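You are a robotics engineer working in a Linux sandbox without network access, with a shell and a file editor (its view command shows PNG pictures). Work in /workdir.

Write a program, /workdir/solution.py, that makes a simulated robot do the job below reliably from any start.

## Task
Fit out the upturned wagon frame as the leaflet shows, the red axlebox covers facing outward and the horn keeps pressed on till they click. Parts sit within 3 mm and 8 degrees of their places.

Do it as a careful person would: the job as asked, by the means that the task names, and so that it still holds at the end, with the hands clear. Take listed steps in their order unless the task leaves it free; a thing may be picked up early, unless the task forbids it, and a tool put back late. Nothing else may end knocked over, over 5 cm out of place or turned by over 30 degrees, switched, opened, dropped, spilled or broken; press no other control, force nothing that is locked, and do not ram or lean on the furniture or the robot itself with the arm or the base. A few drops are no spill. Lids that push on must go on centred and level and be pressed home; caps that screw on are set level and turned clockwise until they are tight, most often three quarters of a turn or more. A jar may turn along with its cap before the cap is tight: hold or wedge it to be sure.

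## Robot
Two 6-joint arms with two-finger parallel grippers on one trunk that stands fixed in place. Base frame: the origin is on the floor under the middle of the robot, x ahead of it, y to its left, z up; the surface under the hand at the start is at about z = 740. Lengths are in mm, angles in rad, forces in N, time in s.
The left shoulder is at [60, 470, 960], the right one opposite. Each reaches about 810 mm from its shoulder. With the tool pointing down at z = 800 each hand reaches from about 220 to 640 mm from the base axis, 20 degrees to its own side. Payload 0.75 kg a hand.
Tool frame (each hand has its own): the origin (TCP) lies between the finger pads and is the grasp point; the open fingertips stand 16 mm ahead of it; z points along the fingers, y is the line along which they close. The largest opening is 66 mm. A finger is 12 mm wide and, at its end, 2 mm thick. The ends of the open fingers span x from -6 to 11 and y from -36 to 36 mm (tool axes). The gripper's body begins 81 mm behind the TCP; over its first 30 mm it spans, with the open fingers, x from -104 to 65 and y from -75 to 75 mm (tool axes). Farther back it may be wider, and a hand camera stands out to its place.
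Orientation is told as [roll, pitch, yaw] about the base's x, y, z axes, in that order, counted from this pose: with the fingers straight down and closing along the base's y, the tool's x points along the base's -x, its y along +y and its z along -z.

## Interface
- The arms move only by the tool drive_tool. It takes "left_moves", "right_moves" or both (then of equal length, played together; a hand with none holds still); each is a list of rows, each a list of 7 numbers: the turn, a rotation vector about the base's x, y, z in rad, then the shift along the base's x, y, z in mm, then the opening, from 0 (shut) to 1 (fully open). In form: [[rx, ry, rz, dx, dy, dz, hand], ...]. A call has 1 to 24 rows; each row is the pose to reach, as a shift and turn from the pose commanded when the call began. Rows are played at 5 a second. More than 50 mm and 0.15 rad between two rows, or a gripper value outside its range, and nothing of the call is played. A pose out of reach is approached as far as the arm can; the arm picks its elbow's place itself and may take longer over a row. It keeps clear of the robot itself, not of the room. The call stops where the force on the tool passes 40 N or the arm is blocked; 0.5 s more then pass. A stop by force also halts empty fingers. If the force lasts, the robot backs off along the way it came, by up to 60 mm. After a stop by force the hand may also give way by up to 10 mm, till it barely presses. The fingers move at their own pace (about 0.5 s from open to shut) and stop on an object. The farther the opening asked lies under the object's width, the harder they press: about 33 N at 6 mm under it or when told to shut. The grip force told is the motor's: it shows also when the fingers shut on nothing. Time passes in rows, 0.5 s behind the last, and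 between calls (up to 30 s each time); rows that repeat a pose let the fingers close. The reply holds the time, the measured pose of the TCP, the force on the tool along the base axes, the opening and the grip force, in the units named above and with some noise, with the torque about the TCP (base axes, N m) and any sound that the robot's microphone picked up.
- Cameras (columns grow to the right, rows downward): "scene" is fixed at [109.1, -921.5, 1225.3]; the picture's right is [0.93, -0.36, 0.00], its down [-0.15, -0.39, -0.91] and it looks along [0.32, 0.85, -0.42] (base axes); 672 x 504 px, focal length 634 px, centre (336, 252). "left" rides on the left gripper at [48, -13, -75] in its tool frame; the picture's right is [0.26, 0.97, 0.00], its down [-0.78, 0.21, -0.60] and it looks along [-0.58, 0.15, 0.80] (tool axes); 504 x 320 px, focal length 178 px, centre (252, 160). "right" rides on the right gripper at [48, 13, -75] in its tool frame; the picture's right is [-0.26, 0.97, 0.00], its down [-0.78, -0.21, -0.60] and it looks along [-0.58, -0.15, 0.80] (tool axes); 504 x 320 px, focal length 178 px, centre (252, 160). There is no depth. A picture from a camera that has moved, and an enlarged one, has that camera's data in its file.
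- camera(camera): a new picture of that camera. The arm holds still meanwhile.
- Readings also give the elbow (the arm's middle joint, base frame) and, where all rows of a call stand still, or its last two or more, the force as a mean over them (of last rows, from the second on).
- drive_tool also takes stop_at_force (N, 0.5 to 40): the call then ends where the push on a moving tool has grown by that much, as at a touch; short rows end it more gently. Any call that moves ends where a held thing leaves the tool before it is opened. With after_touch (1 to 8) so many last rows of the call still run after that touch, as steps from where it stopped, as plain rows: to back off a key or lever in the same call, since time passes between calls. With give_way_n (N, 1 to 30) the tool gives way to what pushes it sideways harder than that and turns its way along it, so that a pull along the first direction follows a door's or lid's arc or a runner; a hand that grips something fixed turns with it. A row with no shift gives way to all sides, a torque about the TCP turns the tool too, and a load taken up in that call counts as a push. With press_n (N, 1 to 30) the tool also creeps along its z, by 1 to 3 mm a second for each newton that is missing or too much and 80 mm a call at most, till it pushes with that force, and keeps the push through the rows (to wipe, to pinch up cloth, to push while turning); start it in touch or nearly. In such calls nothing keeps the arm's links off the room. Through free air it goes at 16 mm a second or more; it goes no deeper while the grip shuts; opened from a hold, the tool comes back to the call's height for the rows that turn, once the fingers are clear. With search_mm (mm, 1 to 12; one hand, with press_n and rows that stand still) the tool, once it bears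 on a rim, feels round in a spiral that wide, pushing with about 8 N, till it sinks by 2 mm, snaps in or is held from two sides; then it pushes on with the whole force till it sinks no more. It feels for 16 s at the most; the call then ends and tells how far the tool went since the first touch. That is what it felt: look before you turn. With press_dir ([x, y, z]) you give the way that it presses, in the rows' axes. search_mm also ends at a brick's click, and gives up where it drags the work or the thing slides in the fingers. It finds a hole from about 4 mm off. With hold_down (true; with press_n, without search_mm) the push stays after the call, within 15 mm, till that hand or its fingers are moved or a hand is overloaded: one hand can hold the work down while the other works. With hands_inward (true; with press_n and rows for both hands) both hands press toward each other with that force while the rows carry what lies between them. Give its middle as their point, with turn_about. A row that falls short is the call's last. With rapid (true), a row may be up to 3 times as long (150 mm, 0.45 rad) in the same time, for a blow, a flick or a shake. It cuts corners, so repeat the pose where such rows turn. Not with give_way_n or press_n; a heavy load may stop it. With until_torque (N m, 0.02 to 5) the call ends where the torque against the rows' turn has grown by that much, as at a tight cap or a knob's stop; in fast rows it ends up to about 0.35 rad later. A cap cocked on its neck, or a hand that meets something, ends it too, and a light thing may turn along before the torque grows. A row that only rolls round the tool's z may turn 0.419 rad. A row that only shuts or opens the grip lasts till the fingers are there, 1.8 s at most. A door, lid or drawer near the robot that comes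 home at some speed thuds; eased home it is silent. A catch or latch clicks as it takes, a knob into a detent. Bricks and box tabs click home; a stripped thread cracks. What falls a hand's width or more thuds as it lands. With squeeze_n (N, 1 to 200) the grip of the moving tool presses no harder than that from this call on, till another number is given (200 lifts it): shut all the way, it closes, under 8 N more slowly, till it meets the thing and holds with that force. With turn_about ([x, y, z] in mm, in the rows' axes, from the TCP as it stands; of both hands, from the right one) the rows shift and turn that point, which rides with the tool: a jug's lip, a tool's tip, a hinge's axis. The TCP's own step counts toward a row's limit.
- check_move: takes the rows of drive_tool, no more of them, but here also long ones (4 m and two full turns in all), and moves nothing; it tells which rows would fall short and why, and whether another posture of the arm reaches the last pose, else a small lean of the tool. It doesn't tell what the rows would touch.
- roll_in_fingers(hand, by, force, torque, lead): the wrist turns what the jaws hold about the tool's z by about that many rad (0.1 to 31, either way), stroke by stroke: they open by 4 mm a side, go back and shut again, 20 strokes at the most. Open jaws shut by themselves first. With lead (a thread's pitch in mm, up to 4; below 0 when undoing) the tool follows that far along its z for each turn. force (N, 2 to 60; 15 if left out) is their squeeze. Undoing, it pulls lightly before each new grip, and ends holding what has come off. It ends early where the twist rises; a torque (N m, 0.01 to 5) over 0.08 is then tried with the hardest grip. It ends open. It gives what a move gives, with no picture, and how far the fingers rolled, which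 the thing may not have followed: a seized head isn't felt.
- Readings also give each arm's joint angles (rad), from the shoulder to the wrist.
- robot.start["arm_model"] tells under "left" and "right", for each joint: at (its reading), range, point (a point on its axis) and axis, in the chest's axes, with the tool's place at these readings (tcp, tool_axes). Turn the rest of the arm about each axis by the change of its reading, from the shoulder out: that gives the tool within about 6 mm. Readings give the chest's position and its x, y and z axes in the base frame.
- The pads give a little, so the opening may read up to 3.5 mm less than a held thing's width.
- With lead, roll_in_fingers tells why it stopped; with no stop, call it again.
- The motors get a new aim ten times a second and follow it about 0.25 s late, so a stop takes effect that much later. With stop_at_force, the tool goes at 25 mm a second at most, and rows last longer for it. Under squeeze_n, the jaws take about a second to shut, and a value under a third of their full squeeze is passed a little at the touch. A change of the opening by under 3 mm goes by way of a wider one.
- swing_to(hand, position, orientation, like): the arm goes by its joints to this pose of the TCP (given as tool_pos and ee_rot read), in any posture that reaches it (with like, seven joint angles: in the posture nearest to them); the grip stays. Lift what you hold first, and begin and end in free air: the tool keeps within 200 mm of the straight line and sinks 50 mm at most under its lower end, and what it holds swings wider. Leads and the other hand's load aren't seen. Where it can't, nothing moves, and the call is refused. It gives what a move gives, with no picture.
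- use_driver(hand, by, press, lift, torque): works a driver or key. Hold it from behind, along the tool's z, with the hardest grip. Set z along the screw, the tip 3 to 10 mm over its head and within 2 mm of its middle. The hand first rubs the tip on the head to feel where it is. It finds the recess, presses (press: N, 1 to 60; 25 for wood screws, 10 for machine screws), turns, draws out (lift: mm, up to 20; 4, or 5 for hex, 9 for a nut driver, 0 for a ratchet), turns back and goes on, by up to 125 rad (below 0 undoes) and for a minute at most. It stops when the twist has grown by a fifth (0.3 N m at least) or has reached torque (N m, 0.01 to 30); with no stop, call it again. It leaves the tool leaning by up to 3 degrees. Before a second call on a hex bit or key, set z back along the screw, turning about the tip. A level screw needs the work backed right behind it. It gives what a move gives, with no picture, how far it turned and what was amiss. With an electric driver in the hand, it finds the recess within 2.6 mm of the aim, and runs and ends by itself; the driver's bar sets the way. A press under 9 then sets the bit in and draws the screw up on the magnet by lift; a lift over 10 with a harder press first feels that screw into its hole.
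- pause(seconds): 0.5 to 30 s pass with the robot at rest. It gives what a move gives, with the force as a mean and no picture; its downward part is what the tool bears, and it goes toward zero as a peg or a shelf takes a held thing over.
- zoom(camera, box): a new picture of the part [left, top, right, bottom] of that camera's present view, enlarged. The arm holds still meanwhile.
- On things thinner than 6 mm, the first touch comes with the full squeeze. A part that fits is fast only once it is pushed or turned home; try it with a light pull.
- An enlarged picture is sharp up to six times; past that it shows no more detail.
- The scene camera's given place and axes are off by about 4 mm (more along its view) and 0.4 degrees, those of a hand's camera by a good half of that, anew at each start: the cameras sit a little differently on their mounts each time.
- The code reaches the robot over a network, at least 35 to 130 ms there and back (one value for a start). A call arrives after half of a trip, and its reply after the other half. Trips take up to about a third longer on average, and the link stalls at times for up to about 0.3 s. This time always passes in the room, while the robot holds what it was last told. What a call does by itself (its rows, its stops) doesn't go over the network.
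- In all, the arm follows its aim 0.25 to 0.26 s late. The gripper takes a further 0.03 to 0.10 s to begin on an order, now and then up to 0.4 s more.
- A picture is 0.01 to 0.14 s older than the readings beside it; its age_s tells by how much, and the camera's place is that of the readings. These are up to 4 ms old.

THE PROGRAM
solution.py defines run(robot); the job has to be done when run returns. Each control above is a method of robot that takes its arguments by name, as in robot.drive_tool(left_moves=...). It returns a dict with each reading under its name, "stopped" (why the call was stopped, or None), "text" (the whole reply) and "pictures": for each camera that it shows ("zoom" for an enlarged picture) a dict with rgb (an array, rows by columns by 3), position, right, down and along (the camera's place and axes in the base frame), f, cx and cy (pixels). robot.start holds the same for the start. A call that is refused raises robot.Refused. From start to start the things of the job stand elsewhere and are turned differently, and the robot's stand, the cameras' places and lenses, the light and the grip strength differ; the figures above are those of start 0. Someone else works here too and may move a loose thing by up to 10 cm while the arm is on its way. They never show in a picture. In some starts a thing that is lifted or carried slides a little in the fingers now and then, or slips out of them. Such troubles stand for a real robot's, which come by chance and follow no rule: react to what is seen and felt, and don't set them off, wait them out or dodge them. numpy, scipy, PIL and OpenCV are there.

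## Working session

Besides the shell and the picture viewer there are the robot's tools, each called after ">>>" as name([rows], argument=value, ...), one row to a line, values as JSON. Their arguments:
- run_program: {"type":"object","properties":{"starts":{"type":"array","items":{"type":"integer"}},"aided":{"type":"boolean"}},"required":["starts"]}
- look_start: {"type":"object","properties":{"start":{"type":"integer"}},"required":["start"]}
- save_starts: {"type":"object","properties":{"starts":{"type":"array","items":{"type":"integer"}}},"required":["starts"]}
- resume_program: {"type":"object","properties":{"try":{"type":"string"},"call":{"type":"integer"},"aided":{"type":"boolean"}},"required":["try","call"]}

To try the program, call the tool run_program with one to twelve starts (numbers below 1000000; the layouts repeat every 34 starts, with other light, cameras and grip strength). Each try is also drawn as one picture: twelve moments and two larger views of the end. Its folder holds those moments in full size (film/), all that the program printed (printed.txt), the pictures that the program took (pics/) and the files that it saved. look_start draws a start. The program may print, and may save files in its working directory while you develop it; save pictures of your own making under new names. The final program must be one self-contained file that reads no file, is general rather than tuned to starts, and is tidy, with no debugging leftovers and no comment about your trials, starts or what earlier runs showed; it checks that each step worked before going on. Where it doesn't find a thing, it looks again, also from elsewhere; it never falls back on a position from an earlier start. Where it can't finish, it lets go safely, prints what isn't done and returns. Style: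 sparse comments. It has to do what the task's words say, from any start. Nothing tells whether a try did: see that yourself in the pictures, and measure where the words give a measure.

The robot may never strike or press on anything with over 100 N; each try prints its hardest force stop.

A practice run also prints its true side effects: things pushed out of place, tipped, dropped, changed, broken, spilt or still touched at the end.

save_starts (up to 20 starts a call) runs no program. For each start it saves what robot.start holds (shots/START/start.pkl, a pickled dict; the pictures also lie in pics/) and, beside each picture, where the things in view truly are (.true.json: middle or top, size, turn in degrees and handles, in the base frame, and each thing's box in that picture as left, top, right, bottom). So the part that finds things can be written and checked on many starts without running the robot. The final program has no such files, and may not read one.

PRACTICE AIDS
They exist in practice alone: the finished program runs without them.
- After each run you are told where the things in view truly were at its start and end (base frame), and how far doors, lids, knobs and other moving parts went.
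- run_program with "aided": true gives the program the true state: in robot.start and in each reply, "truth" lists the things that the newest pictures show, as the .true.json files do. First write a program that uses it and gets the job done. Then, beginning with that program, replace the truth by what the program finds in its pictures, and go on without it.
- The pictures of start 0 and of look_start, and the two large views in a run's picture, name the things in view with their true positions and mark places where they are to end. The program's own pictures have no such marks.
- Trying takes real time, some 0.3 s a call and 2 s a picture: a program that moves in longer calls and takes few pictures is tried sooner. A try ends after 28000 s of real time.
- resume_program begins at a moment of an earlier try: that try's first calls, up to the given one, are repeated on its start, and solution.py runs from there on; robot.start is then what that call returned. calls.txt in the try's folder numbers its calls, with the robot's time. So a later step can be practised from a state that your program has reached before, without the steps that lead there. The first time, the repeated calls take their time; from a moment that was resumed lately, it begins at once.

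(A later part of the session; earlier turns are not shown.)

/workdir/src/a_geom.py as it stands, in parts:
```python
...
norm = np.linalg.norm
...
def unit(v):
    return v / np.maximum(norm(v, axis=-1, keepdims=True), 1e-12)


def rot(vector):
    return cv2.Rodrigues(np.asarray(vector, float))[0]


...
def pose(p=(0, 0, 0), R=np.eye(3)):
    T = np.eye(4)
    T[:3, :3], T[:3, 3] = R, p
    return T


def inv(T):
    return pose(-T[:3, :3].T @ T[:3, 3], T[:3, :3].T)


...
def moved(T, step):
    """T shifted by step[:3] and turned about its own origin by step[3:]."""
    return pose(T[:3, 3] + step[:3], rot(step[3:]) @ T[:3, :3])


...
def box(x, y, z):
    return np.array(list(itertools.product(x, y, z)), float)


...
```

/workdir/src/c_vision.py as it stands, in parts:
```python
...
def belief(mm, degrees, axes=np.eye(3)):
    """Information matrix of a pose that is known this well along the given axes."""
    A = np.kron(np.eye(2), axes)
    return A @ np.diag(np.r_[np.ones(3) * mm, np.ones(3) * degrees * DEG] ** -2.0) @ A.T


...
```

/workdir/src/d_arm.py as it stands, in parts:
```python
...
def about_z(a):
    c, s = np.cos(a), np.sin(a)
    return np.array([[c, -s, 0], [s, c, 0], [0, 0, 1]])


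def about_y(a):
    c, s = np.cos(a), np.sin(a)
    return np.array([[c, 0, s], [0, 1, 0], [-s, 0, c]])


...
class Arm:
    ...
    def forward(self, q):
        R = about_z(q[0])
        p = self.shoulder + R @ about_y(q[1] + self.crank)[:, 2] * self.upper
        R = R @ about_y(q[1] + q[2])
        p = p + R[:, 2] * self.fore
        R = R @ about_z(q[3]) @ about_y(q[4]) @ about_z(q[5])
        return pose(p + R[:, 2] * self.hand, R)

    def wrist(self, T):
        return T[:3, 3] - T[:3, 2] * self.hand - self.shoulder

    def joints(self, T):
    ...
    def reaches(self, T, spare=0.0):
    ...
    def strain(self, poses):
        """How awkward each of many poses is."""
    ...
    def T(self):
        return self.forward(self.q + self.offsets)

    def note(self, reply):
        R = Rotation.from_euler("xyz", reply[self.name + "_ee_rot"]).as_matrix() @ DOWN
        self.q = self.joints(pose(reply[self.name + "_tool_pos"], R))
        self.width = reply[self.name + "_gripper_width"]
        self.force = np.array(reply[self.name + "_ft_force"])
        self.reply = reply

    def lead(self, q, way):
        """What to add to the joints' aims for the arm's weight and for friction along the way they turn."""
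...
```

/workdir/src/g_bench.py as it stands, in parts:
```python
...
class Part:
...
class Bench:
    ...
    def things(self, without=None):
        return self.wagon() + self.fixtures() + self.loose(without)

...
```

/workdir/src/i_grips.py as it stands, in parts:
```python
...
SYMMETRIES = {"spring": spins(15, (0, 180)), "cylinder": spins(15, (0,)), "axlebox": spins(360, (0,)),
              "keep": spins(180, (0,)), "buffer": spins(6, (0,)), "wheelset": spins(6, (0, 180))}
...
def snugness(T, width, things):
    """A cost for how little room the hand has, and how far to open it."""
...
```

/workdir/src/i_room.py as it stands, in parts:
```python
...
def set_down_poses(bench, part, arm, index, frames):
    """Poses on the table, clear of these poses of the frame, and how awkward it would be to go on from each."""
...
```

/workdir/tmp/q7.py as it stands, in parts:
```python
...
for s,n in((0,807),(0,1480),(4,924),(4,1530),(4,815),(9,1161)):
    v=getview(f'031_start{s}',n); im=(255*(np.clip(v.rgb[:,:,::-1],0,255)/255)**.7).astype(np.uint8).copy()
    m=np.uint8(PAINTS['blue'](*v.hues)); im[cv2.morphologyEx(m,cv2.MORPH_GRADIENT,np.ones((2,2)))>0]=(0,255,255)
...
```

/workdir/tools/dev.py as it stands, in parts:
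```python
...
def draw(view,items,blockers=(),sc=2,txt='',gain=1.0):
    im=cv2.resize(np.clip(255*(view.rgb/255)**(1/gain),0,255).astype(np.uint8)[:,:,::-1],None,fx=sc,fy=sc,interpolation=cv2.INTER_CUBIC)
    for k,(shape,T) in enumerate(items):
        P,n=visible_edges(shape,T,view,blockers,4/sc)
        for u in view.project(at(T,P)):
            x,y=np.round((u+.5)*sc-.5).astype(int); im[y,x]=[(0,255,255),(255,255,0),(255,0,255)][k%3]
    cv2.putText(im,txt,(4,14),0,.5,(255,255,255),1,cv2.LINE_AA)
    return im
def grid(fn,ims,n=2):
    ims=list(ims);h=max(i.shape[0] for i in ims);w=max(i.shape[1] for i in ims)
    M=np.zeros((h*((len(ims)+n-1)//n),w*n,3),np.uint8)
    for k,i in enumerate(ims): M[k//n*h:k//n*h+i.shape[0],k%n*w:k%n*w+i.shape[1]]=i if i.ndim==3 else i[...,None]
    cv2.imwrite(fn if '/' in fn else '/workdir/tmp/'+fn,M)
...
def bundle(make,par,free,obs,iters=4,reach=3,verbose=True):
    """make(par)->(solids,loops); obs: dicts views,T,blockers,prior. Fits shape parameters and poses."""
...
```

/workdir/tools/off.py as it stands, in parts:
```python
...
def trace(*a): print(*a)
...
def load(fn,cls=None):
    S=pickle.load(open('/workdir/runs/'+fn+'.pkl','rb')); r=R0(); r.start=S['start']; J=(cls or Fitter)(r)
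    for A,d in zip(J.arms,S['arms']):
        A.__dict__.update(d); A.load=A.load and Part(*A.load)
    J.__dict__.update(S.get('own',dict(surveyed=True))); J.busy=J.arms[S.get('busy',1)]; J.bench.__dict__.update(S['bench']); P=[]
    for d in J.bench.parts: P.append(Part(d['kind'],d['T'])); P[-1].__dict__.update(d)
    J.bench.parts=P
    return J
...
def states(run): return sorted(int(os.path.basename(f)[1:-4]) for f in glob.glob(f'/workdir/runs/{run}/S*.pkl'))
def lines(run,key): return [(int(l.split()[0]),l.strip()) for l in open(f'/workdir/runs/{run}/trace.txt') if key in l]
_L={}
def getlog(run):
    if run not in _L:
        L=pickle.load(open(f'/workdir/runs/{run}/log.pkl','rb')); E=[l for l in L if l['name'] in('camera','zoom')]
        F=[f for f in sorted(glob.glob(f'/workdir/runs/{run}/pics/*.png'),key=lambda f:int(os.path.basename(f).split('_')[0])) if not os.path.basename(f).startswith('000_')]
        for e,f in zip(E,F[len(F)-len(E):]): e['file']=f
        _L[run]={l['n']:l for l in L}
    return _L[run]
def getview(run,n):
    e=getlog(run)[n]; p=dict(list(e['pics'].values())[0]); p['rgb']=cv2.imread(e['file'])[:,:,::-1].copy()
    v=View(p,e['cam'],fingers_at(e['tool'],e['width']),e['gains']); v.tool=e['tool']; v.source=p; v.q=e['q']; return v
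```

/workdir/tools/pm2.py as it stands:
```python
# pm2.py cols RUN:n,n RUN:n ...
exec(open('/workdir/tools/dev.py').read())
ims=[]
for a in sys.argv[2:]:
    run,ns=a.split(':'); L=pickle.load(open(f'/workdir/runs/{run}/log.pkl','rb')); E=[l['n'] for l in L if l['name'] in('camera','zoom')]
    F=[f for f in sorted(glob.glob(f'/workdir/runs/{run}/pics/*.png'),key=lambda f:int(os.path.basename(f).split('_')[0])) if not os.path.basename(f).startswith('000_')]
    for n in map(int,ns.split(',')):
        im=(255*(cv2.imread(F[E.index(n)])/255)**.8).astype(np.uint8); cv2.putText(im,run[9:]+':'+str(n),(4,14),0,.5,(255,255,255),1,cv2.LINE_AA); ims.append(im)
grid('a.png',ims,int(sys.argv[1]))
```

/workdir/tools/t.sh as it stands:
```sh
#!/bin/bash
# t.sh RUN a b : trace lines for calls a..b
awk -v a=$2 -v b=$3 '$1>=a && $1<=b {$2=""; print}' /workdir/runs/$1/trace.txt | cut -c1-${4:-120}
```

View /workdir/tmp/a.png

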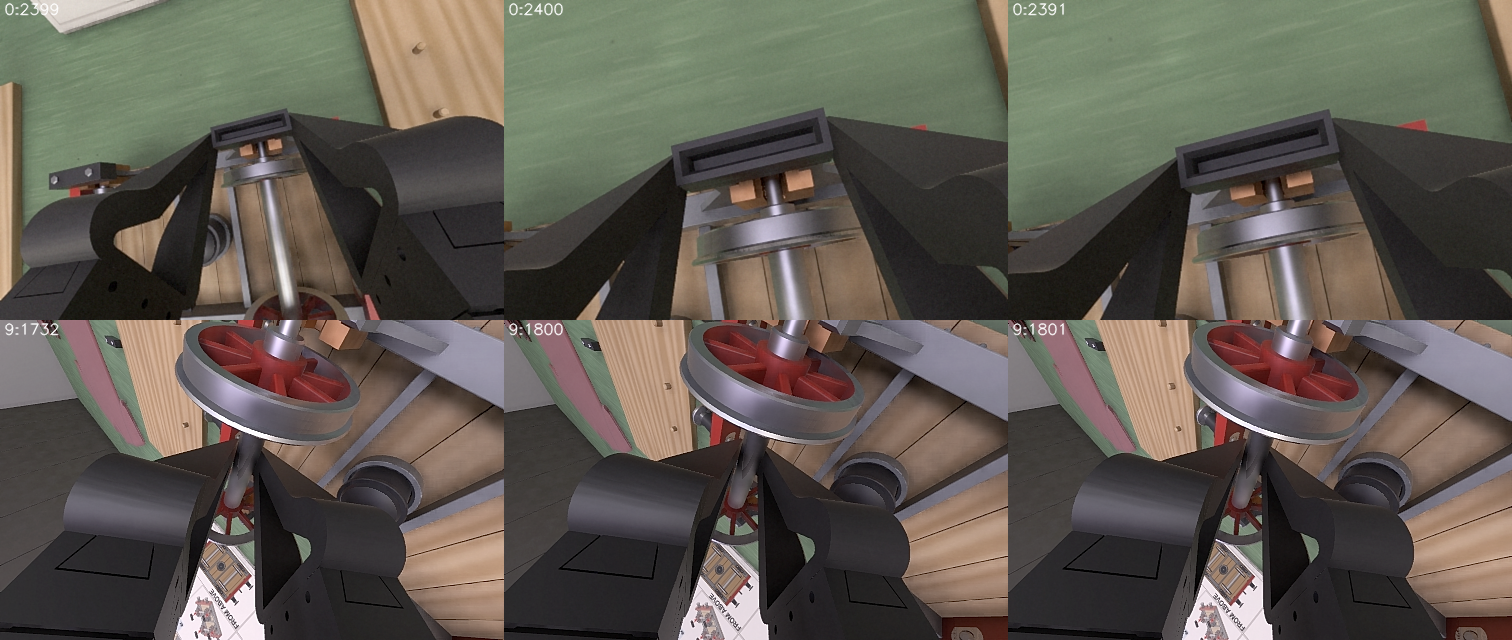

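```bash
cd /workdir && export OMP_NUM_THREADS=1; cat > tmp/q9.py <<'E'
exec(open('/workdir/tools/off.py').read())
J=load('031_start0/S2470'); A=J.busy
def make(p): return [(box((-22,22),(-6,6),(-6,6)),'black')],[(np.array([[p[a],p[b],p[c]],[-p[a],p[b],p[c]],[-p[a],-p[b],p[c]],[p[a],-p[b],p[c]]]),-Z) for a,b,c in('xyz',)]
obs=[dict(views=[v],T=v.tool@A.load.T@pose(R=rot(np.pi*X)),prior=belief(1,2)) for v in(getview('031_start0',n) for n in(2391,2400,2384,2380))]
par,sh=bundle(make,dict(x=20.2,y=4.2,z=-6.01),['x','y'],obs,6,4)
ims=[draw(o['views'][0],[(sh,o['T'])],sc=2,gain=1.5)[150:470,260:764] for o in obs[:1]]
for n in(745,833): 
    n=max(k for k,e in getlog('031_start15').items() if k<=n and e['name']=='zoom'); ims.append(draw(getview('031_start15',n),[],sc=1,gain=1.3,txt=str(n)))
grid('a.png',ims,3)
# sag by load
for run in('031_start0','031_start4','031_start9'):
    L=getlog(run); S=states(run); out={}
    for n,l in lines(run,' plan '):
        kind=l.split()[3]
        if n not in S: continue
        J=load(f'{run}/S{n}'); C={A.name:A.forward(A.aim) for A in J.arms}; end=min([s for s in S if s>n]+[n+60])
        for k in range(n+1,end):
            l=L[k]; r=l['rep']
            if l['name']!='drive_tool': continue
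            if r['stopped'] or any('reach' in k for k in r): break
            A=J.arms['right_moves' in l['args']]; row=np.array(l['args'][A.name+'_moves'][-1]); C[A.name]=moved(C[A.name],np.r_[row[3:6],row[:3]])
            q0=A.q; A.note(r); q=A.q; aim=A.joints(C[A.name])
            if row[6]==0 and A.T[2,3]>815:
                way=np.sign(q-q0); e=A.upper*np.sin(q[1]+A.crank); w=A.fore*np.sin(q[1]+q[2]); t=A.hand*(about_y(q[1]+q[2])@about_z(q[3])@about_y(q[4]))[0,2]
                if len(l['args'][A.name+'_moves'])<6: out.setdefault(kind,[]).append(np.r_[(aim-q-A.lead(q,way))[[1,2,4]]*1000,way[1:3],(q-q0)[1:3]*1000,e+w+t,w+t,t])
    for kind,R in out.items():
        R=np.array(R); f=lambda j,s:'%5.1f'%np.median(R[(R[:,3+j]==s)&(abs(R[:,5+j])>2),j]) if ((R[:,3+j]==s)&(abs(R[:,5+j])>2)).any() else '    -'
        print(run,'%9s'%kind,len(R),'sh dn/up',f(0,1),f(0,-1),'el dn/up',f(1,1),f(1,-1),'wr %.1f'%np.median(R[:,2]),np.median(R[:,7:],0).round())
E
python tmp/q9.py; tools/t.sh 031_start15 690 833 | grep -v "frame\|glided\|rock" | cut -c1-90 | head -36
```

```text
score 0.959 x=19.89 y=3.65
031_start0  cylinder 1 sh dn/up     -   1.8 el dn/up     -  -4.2 wr 4.8 [333. 203.  -1.]
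031_start0    spring 105 sh dn/up   0.7  30.7 el dn/up  -2.6  16.2 wr -2.6 [595. 332.  48.]
031_start0   axlebox 50 sh dn/up   0.5     - el dn/up  -0.6  18.4 wr -2.8 [506. 275.  -0.]
031_start0  wheelset 44 sh dn/up  -7.9  -8.1 el dn/up  -6.1   9.0 wr -2.7 [641. 381. 112.]
031_start0      keep 102 sh dn/up  -2.3  11.7 el dn/up   5.2  21.4 wr -9.3 [481. 270.  10.]
031_start4    spring 117 sh dn/up  -1.3  29.6 el dn/up  -1.2  16.3 wr -1.1 [466. 273.  18.]
031_start4   axlebox 50 sh dn/up  -0.9   2.8 el dn/up  -5.6   9.8 wr 4.1 [556. 312.  37.]
031_start4  wheelset 58 sh dn/up  -8.0 -10.0 el dn/up  -8.6   9.3 wr -0.7 [562. 321.  49.]
031_start4      keep 43 sh dn/up  -2.0  26.3 el dn/up  -3.0  17.5 wr -1.1 [560. 309.  36.]
031_start9  cylinder 1 sh dn/up     -  -1.0 el dn/up     -  -1.7 wr 0.6 [559. 308.  35.]
031_start9    spring 70 sh dn/up   1.3     - el dn/up  -5.3  10.4 wr -1.1 [548. 299.  14.]
031_start9   axlebox 54 sh dn/up  -0.9     - el dn/up  -5.0  13.7 wr 4.0 [562. 322.  57.]
031_start9  wheelset 22 sh dn/up  -1.4  -3.5 el dn/up -14.8   5.6 wr 0.9 [710. 422. 138.]
701  in hand 0.62 [0.0 -0.2 0.5] [1.0 1.8 0.4]
701  lined up [-0.1 -1.6 -9.7] [0.9 -1.6 -0.1]
708  in hand 0.71 [-2.8 0.7 1.2] [-2.0 -5.5 -1.8]
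708  lined up [-2.3 -1.5 -9.4] [-3.1 5.7 -0.0]
715  in hand 0.62 [2.8 -0.5 -1.8] [1.3 3.8 1.0]
715  lined up [0.4 -0.9 -13.4] [1.3 -3.4 -0.2]
716  press [-0.3 1.3 10.4] 1.09 3.20
717  press [0.4 1.6 7.1] 0.50 6.70
718  press [0.8 1.2 3.0] 0.00 6.40
719  press [0.1 0.9 2.9] 4.74 11.30
724  press [0.0 0.0 2.3] 6.81 10.40
729  press [0.0 0.0 2.2] 9.57 11.80
734  press [0.0 0.0 1.7] 11.71 15.50
737  in hand 0.68 [-0.8 -0.1 -0.0] [0.1 -4.7 0.1]
737  seated [1.0 0.6 -2.2]
740  in hand 0.66 [0.0 -0.0 -0.4] [0.1 0.0 0.3]
747  in hand 0.69 [-0.1 0.0 0.0] [-0.5 -1.4 0.0]
747  lined up [0.2 -0.2 -11.2] [-0.3 1.2 -0.1]
748  press [-0.4 0.7 8.2] 0.00 3.70
749  press [-0.3 0.4 5.6] 0.78 4.40
750  press [-0.7 0.1 3.0] 1.36 5.50
751  press [-1.1 -0.3 2.6] 5.66 9.30
756  press [0.0 0.0 2.6] 8.65 9.40
761  press [0.0 0.0 2.7] 11.93 9.90
764  in hand 0.65 [-0.7 0.0 -0.3] [-0.2 -4.2 -0.2]
764  seated [1.4 0.4 -2.5]
767  in hand 0.66 [0.0 -0.1 -0.1] [0.2 0.1 0.1]
774  in hand 0.68 [-0.0 -0.0 0.1] [0.1 -0.2 0.3]
774  lined up [-0.3 -0.1 -10.8] [0.3 0.4 -0.0]
775  press [0.2 -0.1 8.1] 0.38 5.60
776  press [-0.6 0.3 5.4] 0.84 4.50
777  press [-0.5 0.4 3.1] 1.93 6.00
778  press [-1.0 0.1 2.9] 6.70 11.80
783  press [0.0 0.0 2.7] 9.30 13.00
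788  press [0.0 0.0 2.5] 12.04 12.00
791  in hand 0.61 [-1.2 0.1 -0.8] [-0.3 -6.8 -0.3]
```

View /workdir/tmp/a.png

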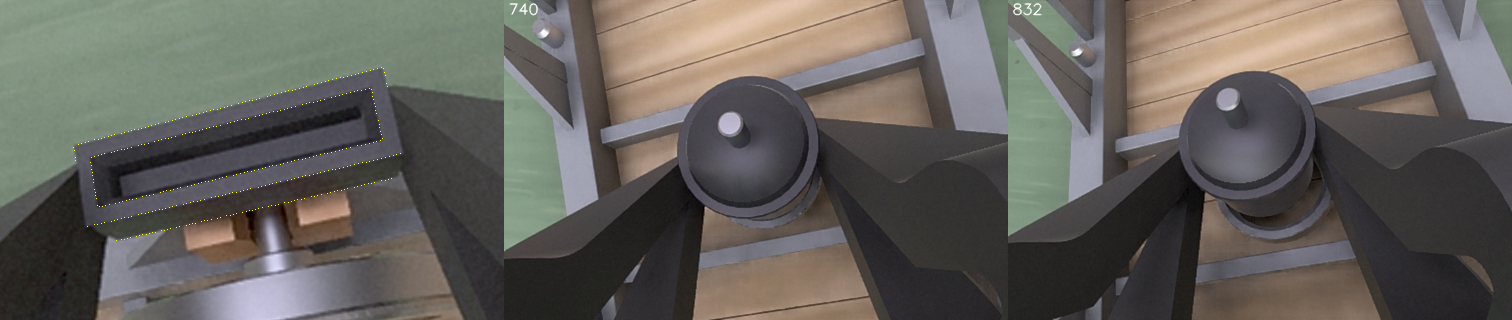

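```bash
cd /workdir && export OMP_NUM_THREADS=1 && cat > tmp/q10.py <<'E'
exec(open('/workdir/tools/off.py').read())
D=[]
for s in(0,4,9,10,15):
    run=f'031_start{s}'; J=load(f'{run}/S{states(run)[0]}')
    for l in getlog(run).values():
        if l['name']=='drive_tool':
            A=J.arms['right_moves' in l['args']]; A.note(l['rep']); w=A.wrist(A.forward(A.q)); D.append((norm(w),abs(A.force@unit(w))))
D=np.array(D); print(A.upper+A.fore)
for a in(400,500,520,540,550,560,570,575,580,585):
    k=(D[:,0]>a)&(D[:,0]<a+(10 if a<570 else 5)); print(a,k.sum(),np.percentile(D[k,1],[50,90,100]) if k.any() else '',end='; ')
J=load('031_start15/S838'); A=J.busy; B=J.bench; load_=Part(A.load.kind,A.T@A.load.T); print(A.load.T,A.width)
goals,costs=set_down_poses(B,load_,A,0,B.frame[None]); tools=(goals[:,None]@SYMMETRIES['cylinder'][::4]@inv(A.load.T)).reshape(-1,4,4)
c=np.repeat(costs,len(tools)//len(goals))+A.strain(tools)
for i in np.argsort(c)[:4]: print(c[i],tools[i][:3,3],A.reaches(tools[i],3),snugness(tools[i],A.width+1,B.things()))
for s in(0,4,9,10,15):
    print(s,[ (l.split()[3][:3],round(float(l.split()[5]),1)) for n,l in lines(f'031_start{s}',' plan ') if float(l.split()[5])>3.5], [int(float(l.split()[-1])) for n,l in lines(f'031_start{s}','glided') if float(l.split()[-1])>555][::2])
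E
python tmp/q10.py; grep -h rock runs/031_start{0,4,9}/trace.txt | head -24 | cut -d' ' -f1,4-
```

```text
605.8134851371354
400 65 [ 2.94  9.36 10.45]; 500 237 [ 3.09 13.39 21.94]; 520 507 [ 2.92 15.5  24.44]; 540 412 [ 3.05 16.59 27.02]; 550 312 [ 7.08 20.84 23.46]; 560 184 [ 7.01 19.22 24.39]; 570 58 [ 4.76 18.39 23.5 ]; 575 80 [ 8.08 19.55 28.  ]; 580 48 [ 8.84 20.8  30.49]; 585 19 [17.78 20.4  22.31]; [[-0.6  -0.    0.8   2.26]
 [-0.01  1.   -0.   -0.05]
 [-0.8  -0.01 -0.6   8.98]
 [ 0.    0.    0.    1.  ]] 31.6
3.7815769864141187 [ 515.64 -512.66  759.58] True (inf, 66.0)
3.7815769864141187 [ 511.46 -520.11  759.58] True (inf, 66.0)
3.7815769864141187 [ 512.66 -524.36  759.58] True (inf, 66.0)
3.7815769864141187 [ 517.69 -511.78  759.58] True (inf, 66.0)
0 [('spr', 7.7), ('kee', inf), ('kee', 5.7), ('kee', inf), ('kee', 7.5)] [557, 560, 579]
4 [('spr', inf), ('spr', 10.2), ('kee', 4.1), ('kee', 7.3)] [555, 566]
9 [('spr', 3.5), ('axl', 7.1), ('axl', 6.2), ('axl', inf), ('whe', 4.8)] [576, 559, 559, 578, 570, 572, 572, 575, 577, 577, 580, 579]
10 [('buf', 4.0)] [565]
15 [] [568]
302 (1, 0) [0.3 -2.3 1.2] [-32.9 17.5]
303 (1, 1) [0.4 -0.8 -0.6] [-32.9 17.5]
304 (0, 1) [-0.0 0.1 -0.1] [-32.9 17.5]
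305 (0, 0) [1.9 -2.1 0.2] [-32.9 17.5]
307 (1, 0) [0.0 -0.3 1.1] [-33.0 17.5]
308 (1, 1) [0.2 -0.6 -0.1] [-33.0 17.5]
309 (0, 1) [-0.2 0.3 -0.5] [-33.0 17.5]
310 (0, 0) [0.6 -0.8 0.1] [-33.0 17.5]
312 (1, 0) [0.3 -0.1 0.3] [-33.0 17.5]
313 (1, 1) [-0.9 -0.4 -0.2] [-33.0 17.5]
314 (0, 1) [-0.1 -0.1 -0.5] [-33.0 17.5]
315 (0, 0) [0.5 -0.2 0.1] [-33.0 17.5]
317 (1, 0) [0.5 -1.1 0.4] [-33.0 -17.5]
318 (1, 1) [2.0 0.2 1.9] [-33.0 -17.5]
319 (0, 1) [-0.4 0.2 -2.4] [-33.0 -17.5]
320 (0, 0) [0.1 0.1 -0.5] [-33.0 -17.5]
361 (1, 0) [0.2 -0.2 0.3] [-31.6 16.9]
362 (1, 1) [-0.2 -0.1 -0.2] [-31.6 16.9]
363 (0, 1) [-0.4 0.2 -0.4] [-31.6 16.9]
364 (0, 0) [1.0 -0.5 0.4] [-31.6 16.9]
632 (1, 0) [0.2 0.1 -2.0] [34.0 -17.7]
633 (1, 1) [0.5 0.6 1.6] [34.0 -17.7]
634 (0, 1) [0.2 -0.5 0.8] [34.0 -17.7]
635 (0, 0) [-1.0 -0.2 -0.7] [34.0 -17.7]
```

```bash
cd /workdir && cat > tools/ps.py <<'E'
# ps.py KIND RUN... : compact press histories
import sys,re
kind=sys.argv[1]
for run in sys.argv[2:]:
    on=False; out=[]
    for l in open(f'/workdir/runs/{run}/trace.txt'):
        w=l.replace('[',' ').replace(']',' ').split()
        if w[2]=='plan': on=w[3]==kind; cur=None
        if w[2] in('aside','TROUBLE'): on=False
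        if not on: continue
        if w[2]=='lined':
            cur=[w[0]+':'] ; out.append(cur); lat=(w[4],w[5]) if kind=='buffer' else (w[3],w[4]); cur.append('(%s %s)'%lat)
        if w[2]=='press' and cur: cur.append('%.1f'%(abs(float(w[3])) if kind=='buffer' else float(w[5]))+('/%.0fN'%float(w[6]) if float(w[6])>2.5 else '')+('*' if 'snap' in l else ''))
        if w[2]=='rock' and cur and cur[-1]!='R': cur.append('R')
        if w[2]=='seated' and cur: cur.append('S('+' '.join(w[3:6])+')')
        if w[2]=='verify' and cur: cur.append('V'+w[5]+'('+' '.join(w[6:9])+')'); cur=None
    for c in out:
        if len(c)>2: print(run[9:],*c)
E
python tools/ps.py buffer 031_start{0,4,9,10,15}; python tools/ps.py keep 031_start4;  python tools/ps.py wheelset 031_start{0,4}; python tools/ps.py axlebox 031_start{0,9} | cut -d' ' -f1-4,10-; tools/t.sh 031_start9 330 350 | cut -c1-90
```

```text
0 297: (-17.5 0.7) 15.6 13.2 13.1 R 7.2 R 4.8 R 3.5 R 0.8/3N 0.6/4N S(-1.4 0.5 1.7) V0.70(-1.1 -0.1 1.7)
0 354: (-17.8 -0.4) 14.4 13.0 9.7 7.3 5.4 R 1.8 1.4/3N 0.4/4N S(-1.9 -0.5 2.1) V0.64(-1.1 0.1 1.7)
0 628: (16.0 -0.6) 12.7 12.7 R 12.6 R 3.8 2.5 R 0.1 0.1/3N 0.2/4N S(1.5 0.7 -1.4) V0.74(1.2 0.2 1.5)
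0 686: (16.6 -0.7) 12.8 12.9 R 9.2 R 3.3 0.4 0.2 0.3 0.5 0.7/3N S(0.7 0.1 -0.7) V0.68(1.8 0.1 0.3)
4 325: (17.6 1.1) 14.9 13.9 14.4 R 14.0 R 5.9 R 1.2 1.0 0.9 0.8/3N S(1.1 1.2 0.2) V0.67(1.0 0.4 1.4)
4 391: (17.5 0.3) 14.8 14.4 R 13.7 R 13.4 R 3.3 R 2.3 R 2.2/3N R 1.9/4N 1.9/5N 1.4/6N 1.4/7N 1.0/7N S(0.9 0.3 -0.7) V0.76(1.5 0.1 2.1)
4 463: (-16.6 -0.4) 14.3 14.2 R 14.2 R 4.6 0.7 0.4 0.5 0.3 0.5/3N S(-0.9 -0.2 0.0) V0.69(-1.1 0.3 1.7)
4 511: (-17.3 -0.6) 14.5 13.5 13.4 R 5.1 4.9 R 0.4 0.4 0.3/3N 0.2/4N S(-1.7 0.2 1.8) V0.65(-1.0 0.0 1.5)
9 240: (-17.3 0.1) 15.5 13.0 9.5 5.5 2.5 0.7 0.6 0.2/3N S(-0.9 0.5 0.9) V0.84(-1.3 0.1 1.7)
9 295: (-18.0 0.3) 15.2 13.2 13.0 R 7.9 R 6.0/3N R 2.4/3N R 0.1/4N S(-1.0 -0.2 0.5) V0.80(-1.4 -0.2 1.5)
9 463: (16.9 -1.4) 15.1 14.3 R 15.3 R 15.2 R 15.2/3N R 15.0/4N R 14.9/5N R 14.7/5N R 14.4/6N R 14.1/7N R 13.1/7N R 12.3/8N R 11.5/8N S(15.1 -8.6 7.0)
9 601: (17.5 -1.3) 15.0 15.4 R 15.6 R 15.5 R 15.4/3N R 15.4/4N R 0.3 0.3 0.3/3N S(1.0 0.5 1.2) V0.84(1.4 0.2 2.0)
9 673: (17.7 -0.8) 14.7 13.7 13.8 R 13.9 R 13.0/3N R 1.8 0.3 0.2/3N 0.1/4N S(0.9 0.4 0.2) V0.86(1.2 0.2 1.4)
10 265: (-16.9 0.1) 14.6 14.7 R 14.7 R 5.2 5.2 R 1.6 0.8 0.6/3N 0.5/3N S(-0.9 -0.7 -0.1) V0.84(-1.3 -0.8 1.9)
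10 324: (-18.3 0.6) 15.9 13.9 13.9 R 13.2 R 5.1 R 1.0 1.1 0.9/3N S(-1.2 -0.4 -1.1) V0.84(-1.3 0.3 2.1)
10 383: (18.6 0.7) 14.1 13.5 13.4 R 13.0 R 0.6 0.6 0.6 0.5 0.5/3N S(1.3 0.2 -0.8) V0.79(1.4 -0.3 1.8)
10 436: (17.0 1.0) 14.6 13.4 13.4 R 5.7 5.7 R 0.1 0.2 0.3/3N 0.4/4N S(1.4 0.1 -0.6) V0.75(1.2 0.1 1.4)
15 365: (-18.7 0.8) 15.9 13.5 13.7 R 13.4 R 5.4 R 1.6 1.1 0.7 0.8/3N S(-0.9 -0.6 -0.2) V0.83(-1.7 -0.1 1.8)
15 418: (-17.8 -0.5) 14.8 12.9 9.7 6.4 3.5 0.4 0.3 0.3 0.1/3N S(-0.7 -0.0 -0.7) V0.71(-1.4 -0.3 0.9)
15 460: (17.5 0.9) 13.6 13.4 R 7.2 6.9 R 2.3 R 0.4 0.2 0.1/3N 0.1/4N S(0.8 -0.2 0.2) V0.83(1.2 -0.0 1.9)
15 517: (17.4 0.5) 14.2 11.8 9.3 5.0 2.4 0.5 0.5 0.2 0.1/3N S(1.1 0.4 -0.2) V0.79(1.1 -0.3 1.7)
4 2516: (up 0.3) 6.2 5.4/4N 1.2 0.3/5N -0.5/7N* V0.69(-0.0 0.1 0.2)
4 2551: (up 0.2) 5.3 4.2/3N 1.2/3N -0.2/6N* V0.83(0.2 0.1 -0.0)
4 2584: (up 0.1) 7.2 4.6 1.4 -0.4/4N* V0.71(-0.1 -0.1 0.6)
4 2650: (up -0.1) 5.6 3.4 0.5 -0.4/5N* V0.82(-0.0 0.2 0.2)
0 2140: (up -1.1) 14.7 11.9 10.2/3N 8.2/4N R 6.9/5N R 5.3/5N R 3.1/5N R 0.4/3N S(0.3 -1.6 -0.9) V0.76(0.4 -1.4 -0.1)
0 2204: (up -0.2) 17.9 14.5 10.2 9.2/3N 6.7/4N 5.7/8N R 1.8/4N -0.1/6N S(0.8 -0.1 -0.2) V0.77(1.1 -0.5 -0.2)
4 2394: (up -0.5) 16.6 13.2 10.4 8.4 5.7 2.6 0.0/3N -0.5/7N S(-0.1 -1.3 -0.2) V0.68(-0.3 -0.7 -0.8)
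4 2467: (up -0.6) 17.5 14.0 12.0 9.2 6.4 3.4 0.6/3N -0.1/6N S(0.8 -0.1 -0.1) V0.73(0.9 -0.6 -0.6)
0 1918: (up 0.8) 11.1 7.8 5.8 3.3/3N 0.6/4N S(0.4 0.1 -0.5) V0.89(0.3 -0.2 -0.3)
0 1958: (up 0.1) 12.8 9.8 6.4 4.0/3N 1.0/3N 0.3/7N S(-0.5 0.4 -0.6) V0.89(-0.4 0.4 -0.6)
0 2005: (up 0.2) 12.0 9.1 6.0 3.3 0.5 0.0/5N S(0.1 0.3 -0.1) V0.86(-0.0 0.2 -0.3)
0 2053: (up 0.3) 11.7 9.9/4N 7.0/4N 3.8/4N 0.6/3N S(0.3 -0.3 -0.5) V0.88(0.3 -0.4 -0.4)
9 1487: (up 0.1) 11.5 8.5 6.3 3.0 0.5 0.4/7N S(0.2 -0.1 -0.3) V0.87(0.1 -0.0 -0.2)
9 1541: (up 0.9) 12.6 10.4/3N 7.0/3N 5.3/5N R 2.0 0.8/5N S(0.3 -0.6 -0.7) V0.92(0.3 -0.4 -0.6)
9 1594: (up -0.1) 12.6 9.8 6.8 3.8 1.1 0.6/6N S(0.4 -0.2 -0.6) V0.86(-0.1 -0.5 0.0)
9 1673: (up 0.3) 13.0/4N 9.8/3N 7.3/4N 3.8/3N 0.6/3N S(0.4 0.5 -0.5) V0.90(0.5 0.4 -0.5)
334  glided [-0.5 -0.0 0.3] 500.32
339  towed [18.3 14.8 2.1] [-18.5 10.5 5.4] 12.00
340  towed [12.9 13.9 1.9] [-19.5 8.6 5.7] 12.00
341  towed [8.0 11.8 1.8] [-17.9 3.0 3.3] 12.20
346  find frame 0.87 851 [-7.6 -13.3 0.0] [0.0 -0.2 -0.2]
346  saved S346
346  tow 3 1 [537.3 -68.1 740.0] 53.43
346  TROUBLE the frame can't be gripped
346  saved S346
350  find frame 0.86 885 [-0.1 -0.3 -0.1] [0.0 -0.2 -0.0]
350  saved S350
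350  tow 3 1 [520.5 -63.5 740.0] 59.83
```

```bash
cd /workdir; ls; wc -l src/*.py exp/*.py
```

```text
build.py
exp
pics
runs
shots
solution.py
src
start0
tmp
tools
   206 src/a_geom.py
   119 src/b_parts.py
   277 src/c_vision.py
   275 src/d_arm.py
    57 src/e_calibration.py
   282 src/f_finding.py
    89 src/g_bench.py
   213 src/h_worker.py
   108 src/i_grips.py
   143 src/i_room.py
   208 src/j_handler.py
   196 src/k_fitter.py
    41 exp/base.py
    16 exp/e1.py
    16 exp/e10.py
     3 exp/e11.py
    35 exp/e12.py
     7 exp/e13.py
     7 exp/e14.py
    10 exp/e15.py
    16 exp/e16.py
     5 exp/e17.py
    17 exp/e18.py
    30 exp/e2.py
    39 exp/e3.py
    30 exp/e4.py
    16 exp/e5.py
     6 exp/e6.py
    13 exp/e7.py
    17 exp/e8.py
    18 exp/e9.py
    14 exp/full.py
    61 exp/log.py
  2590 total
```

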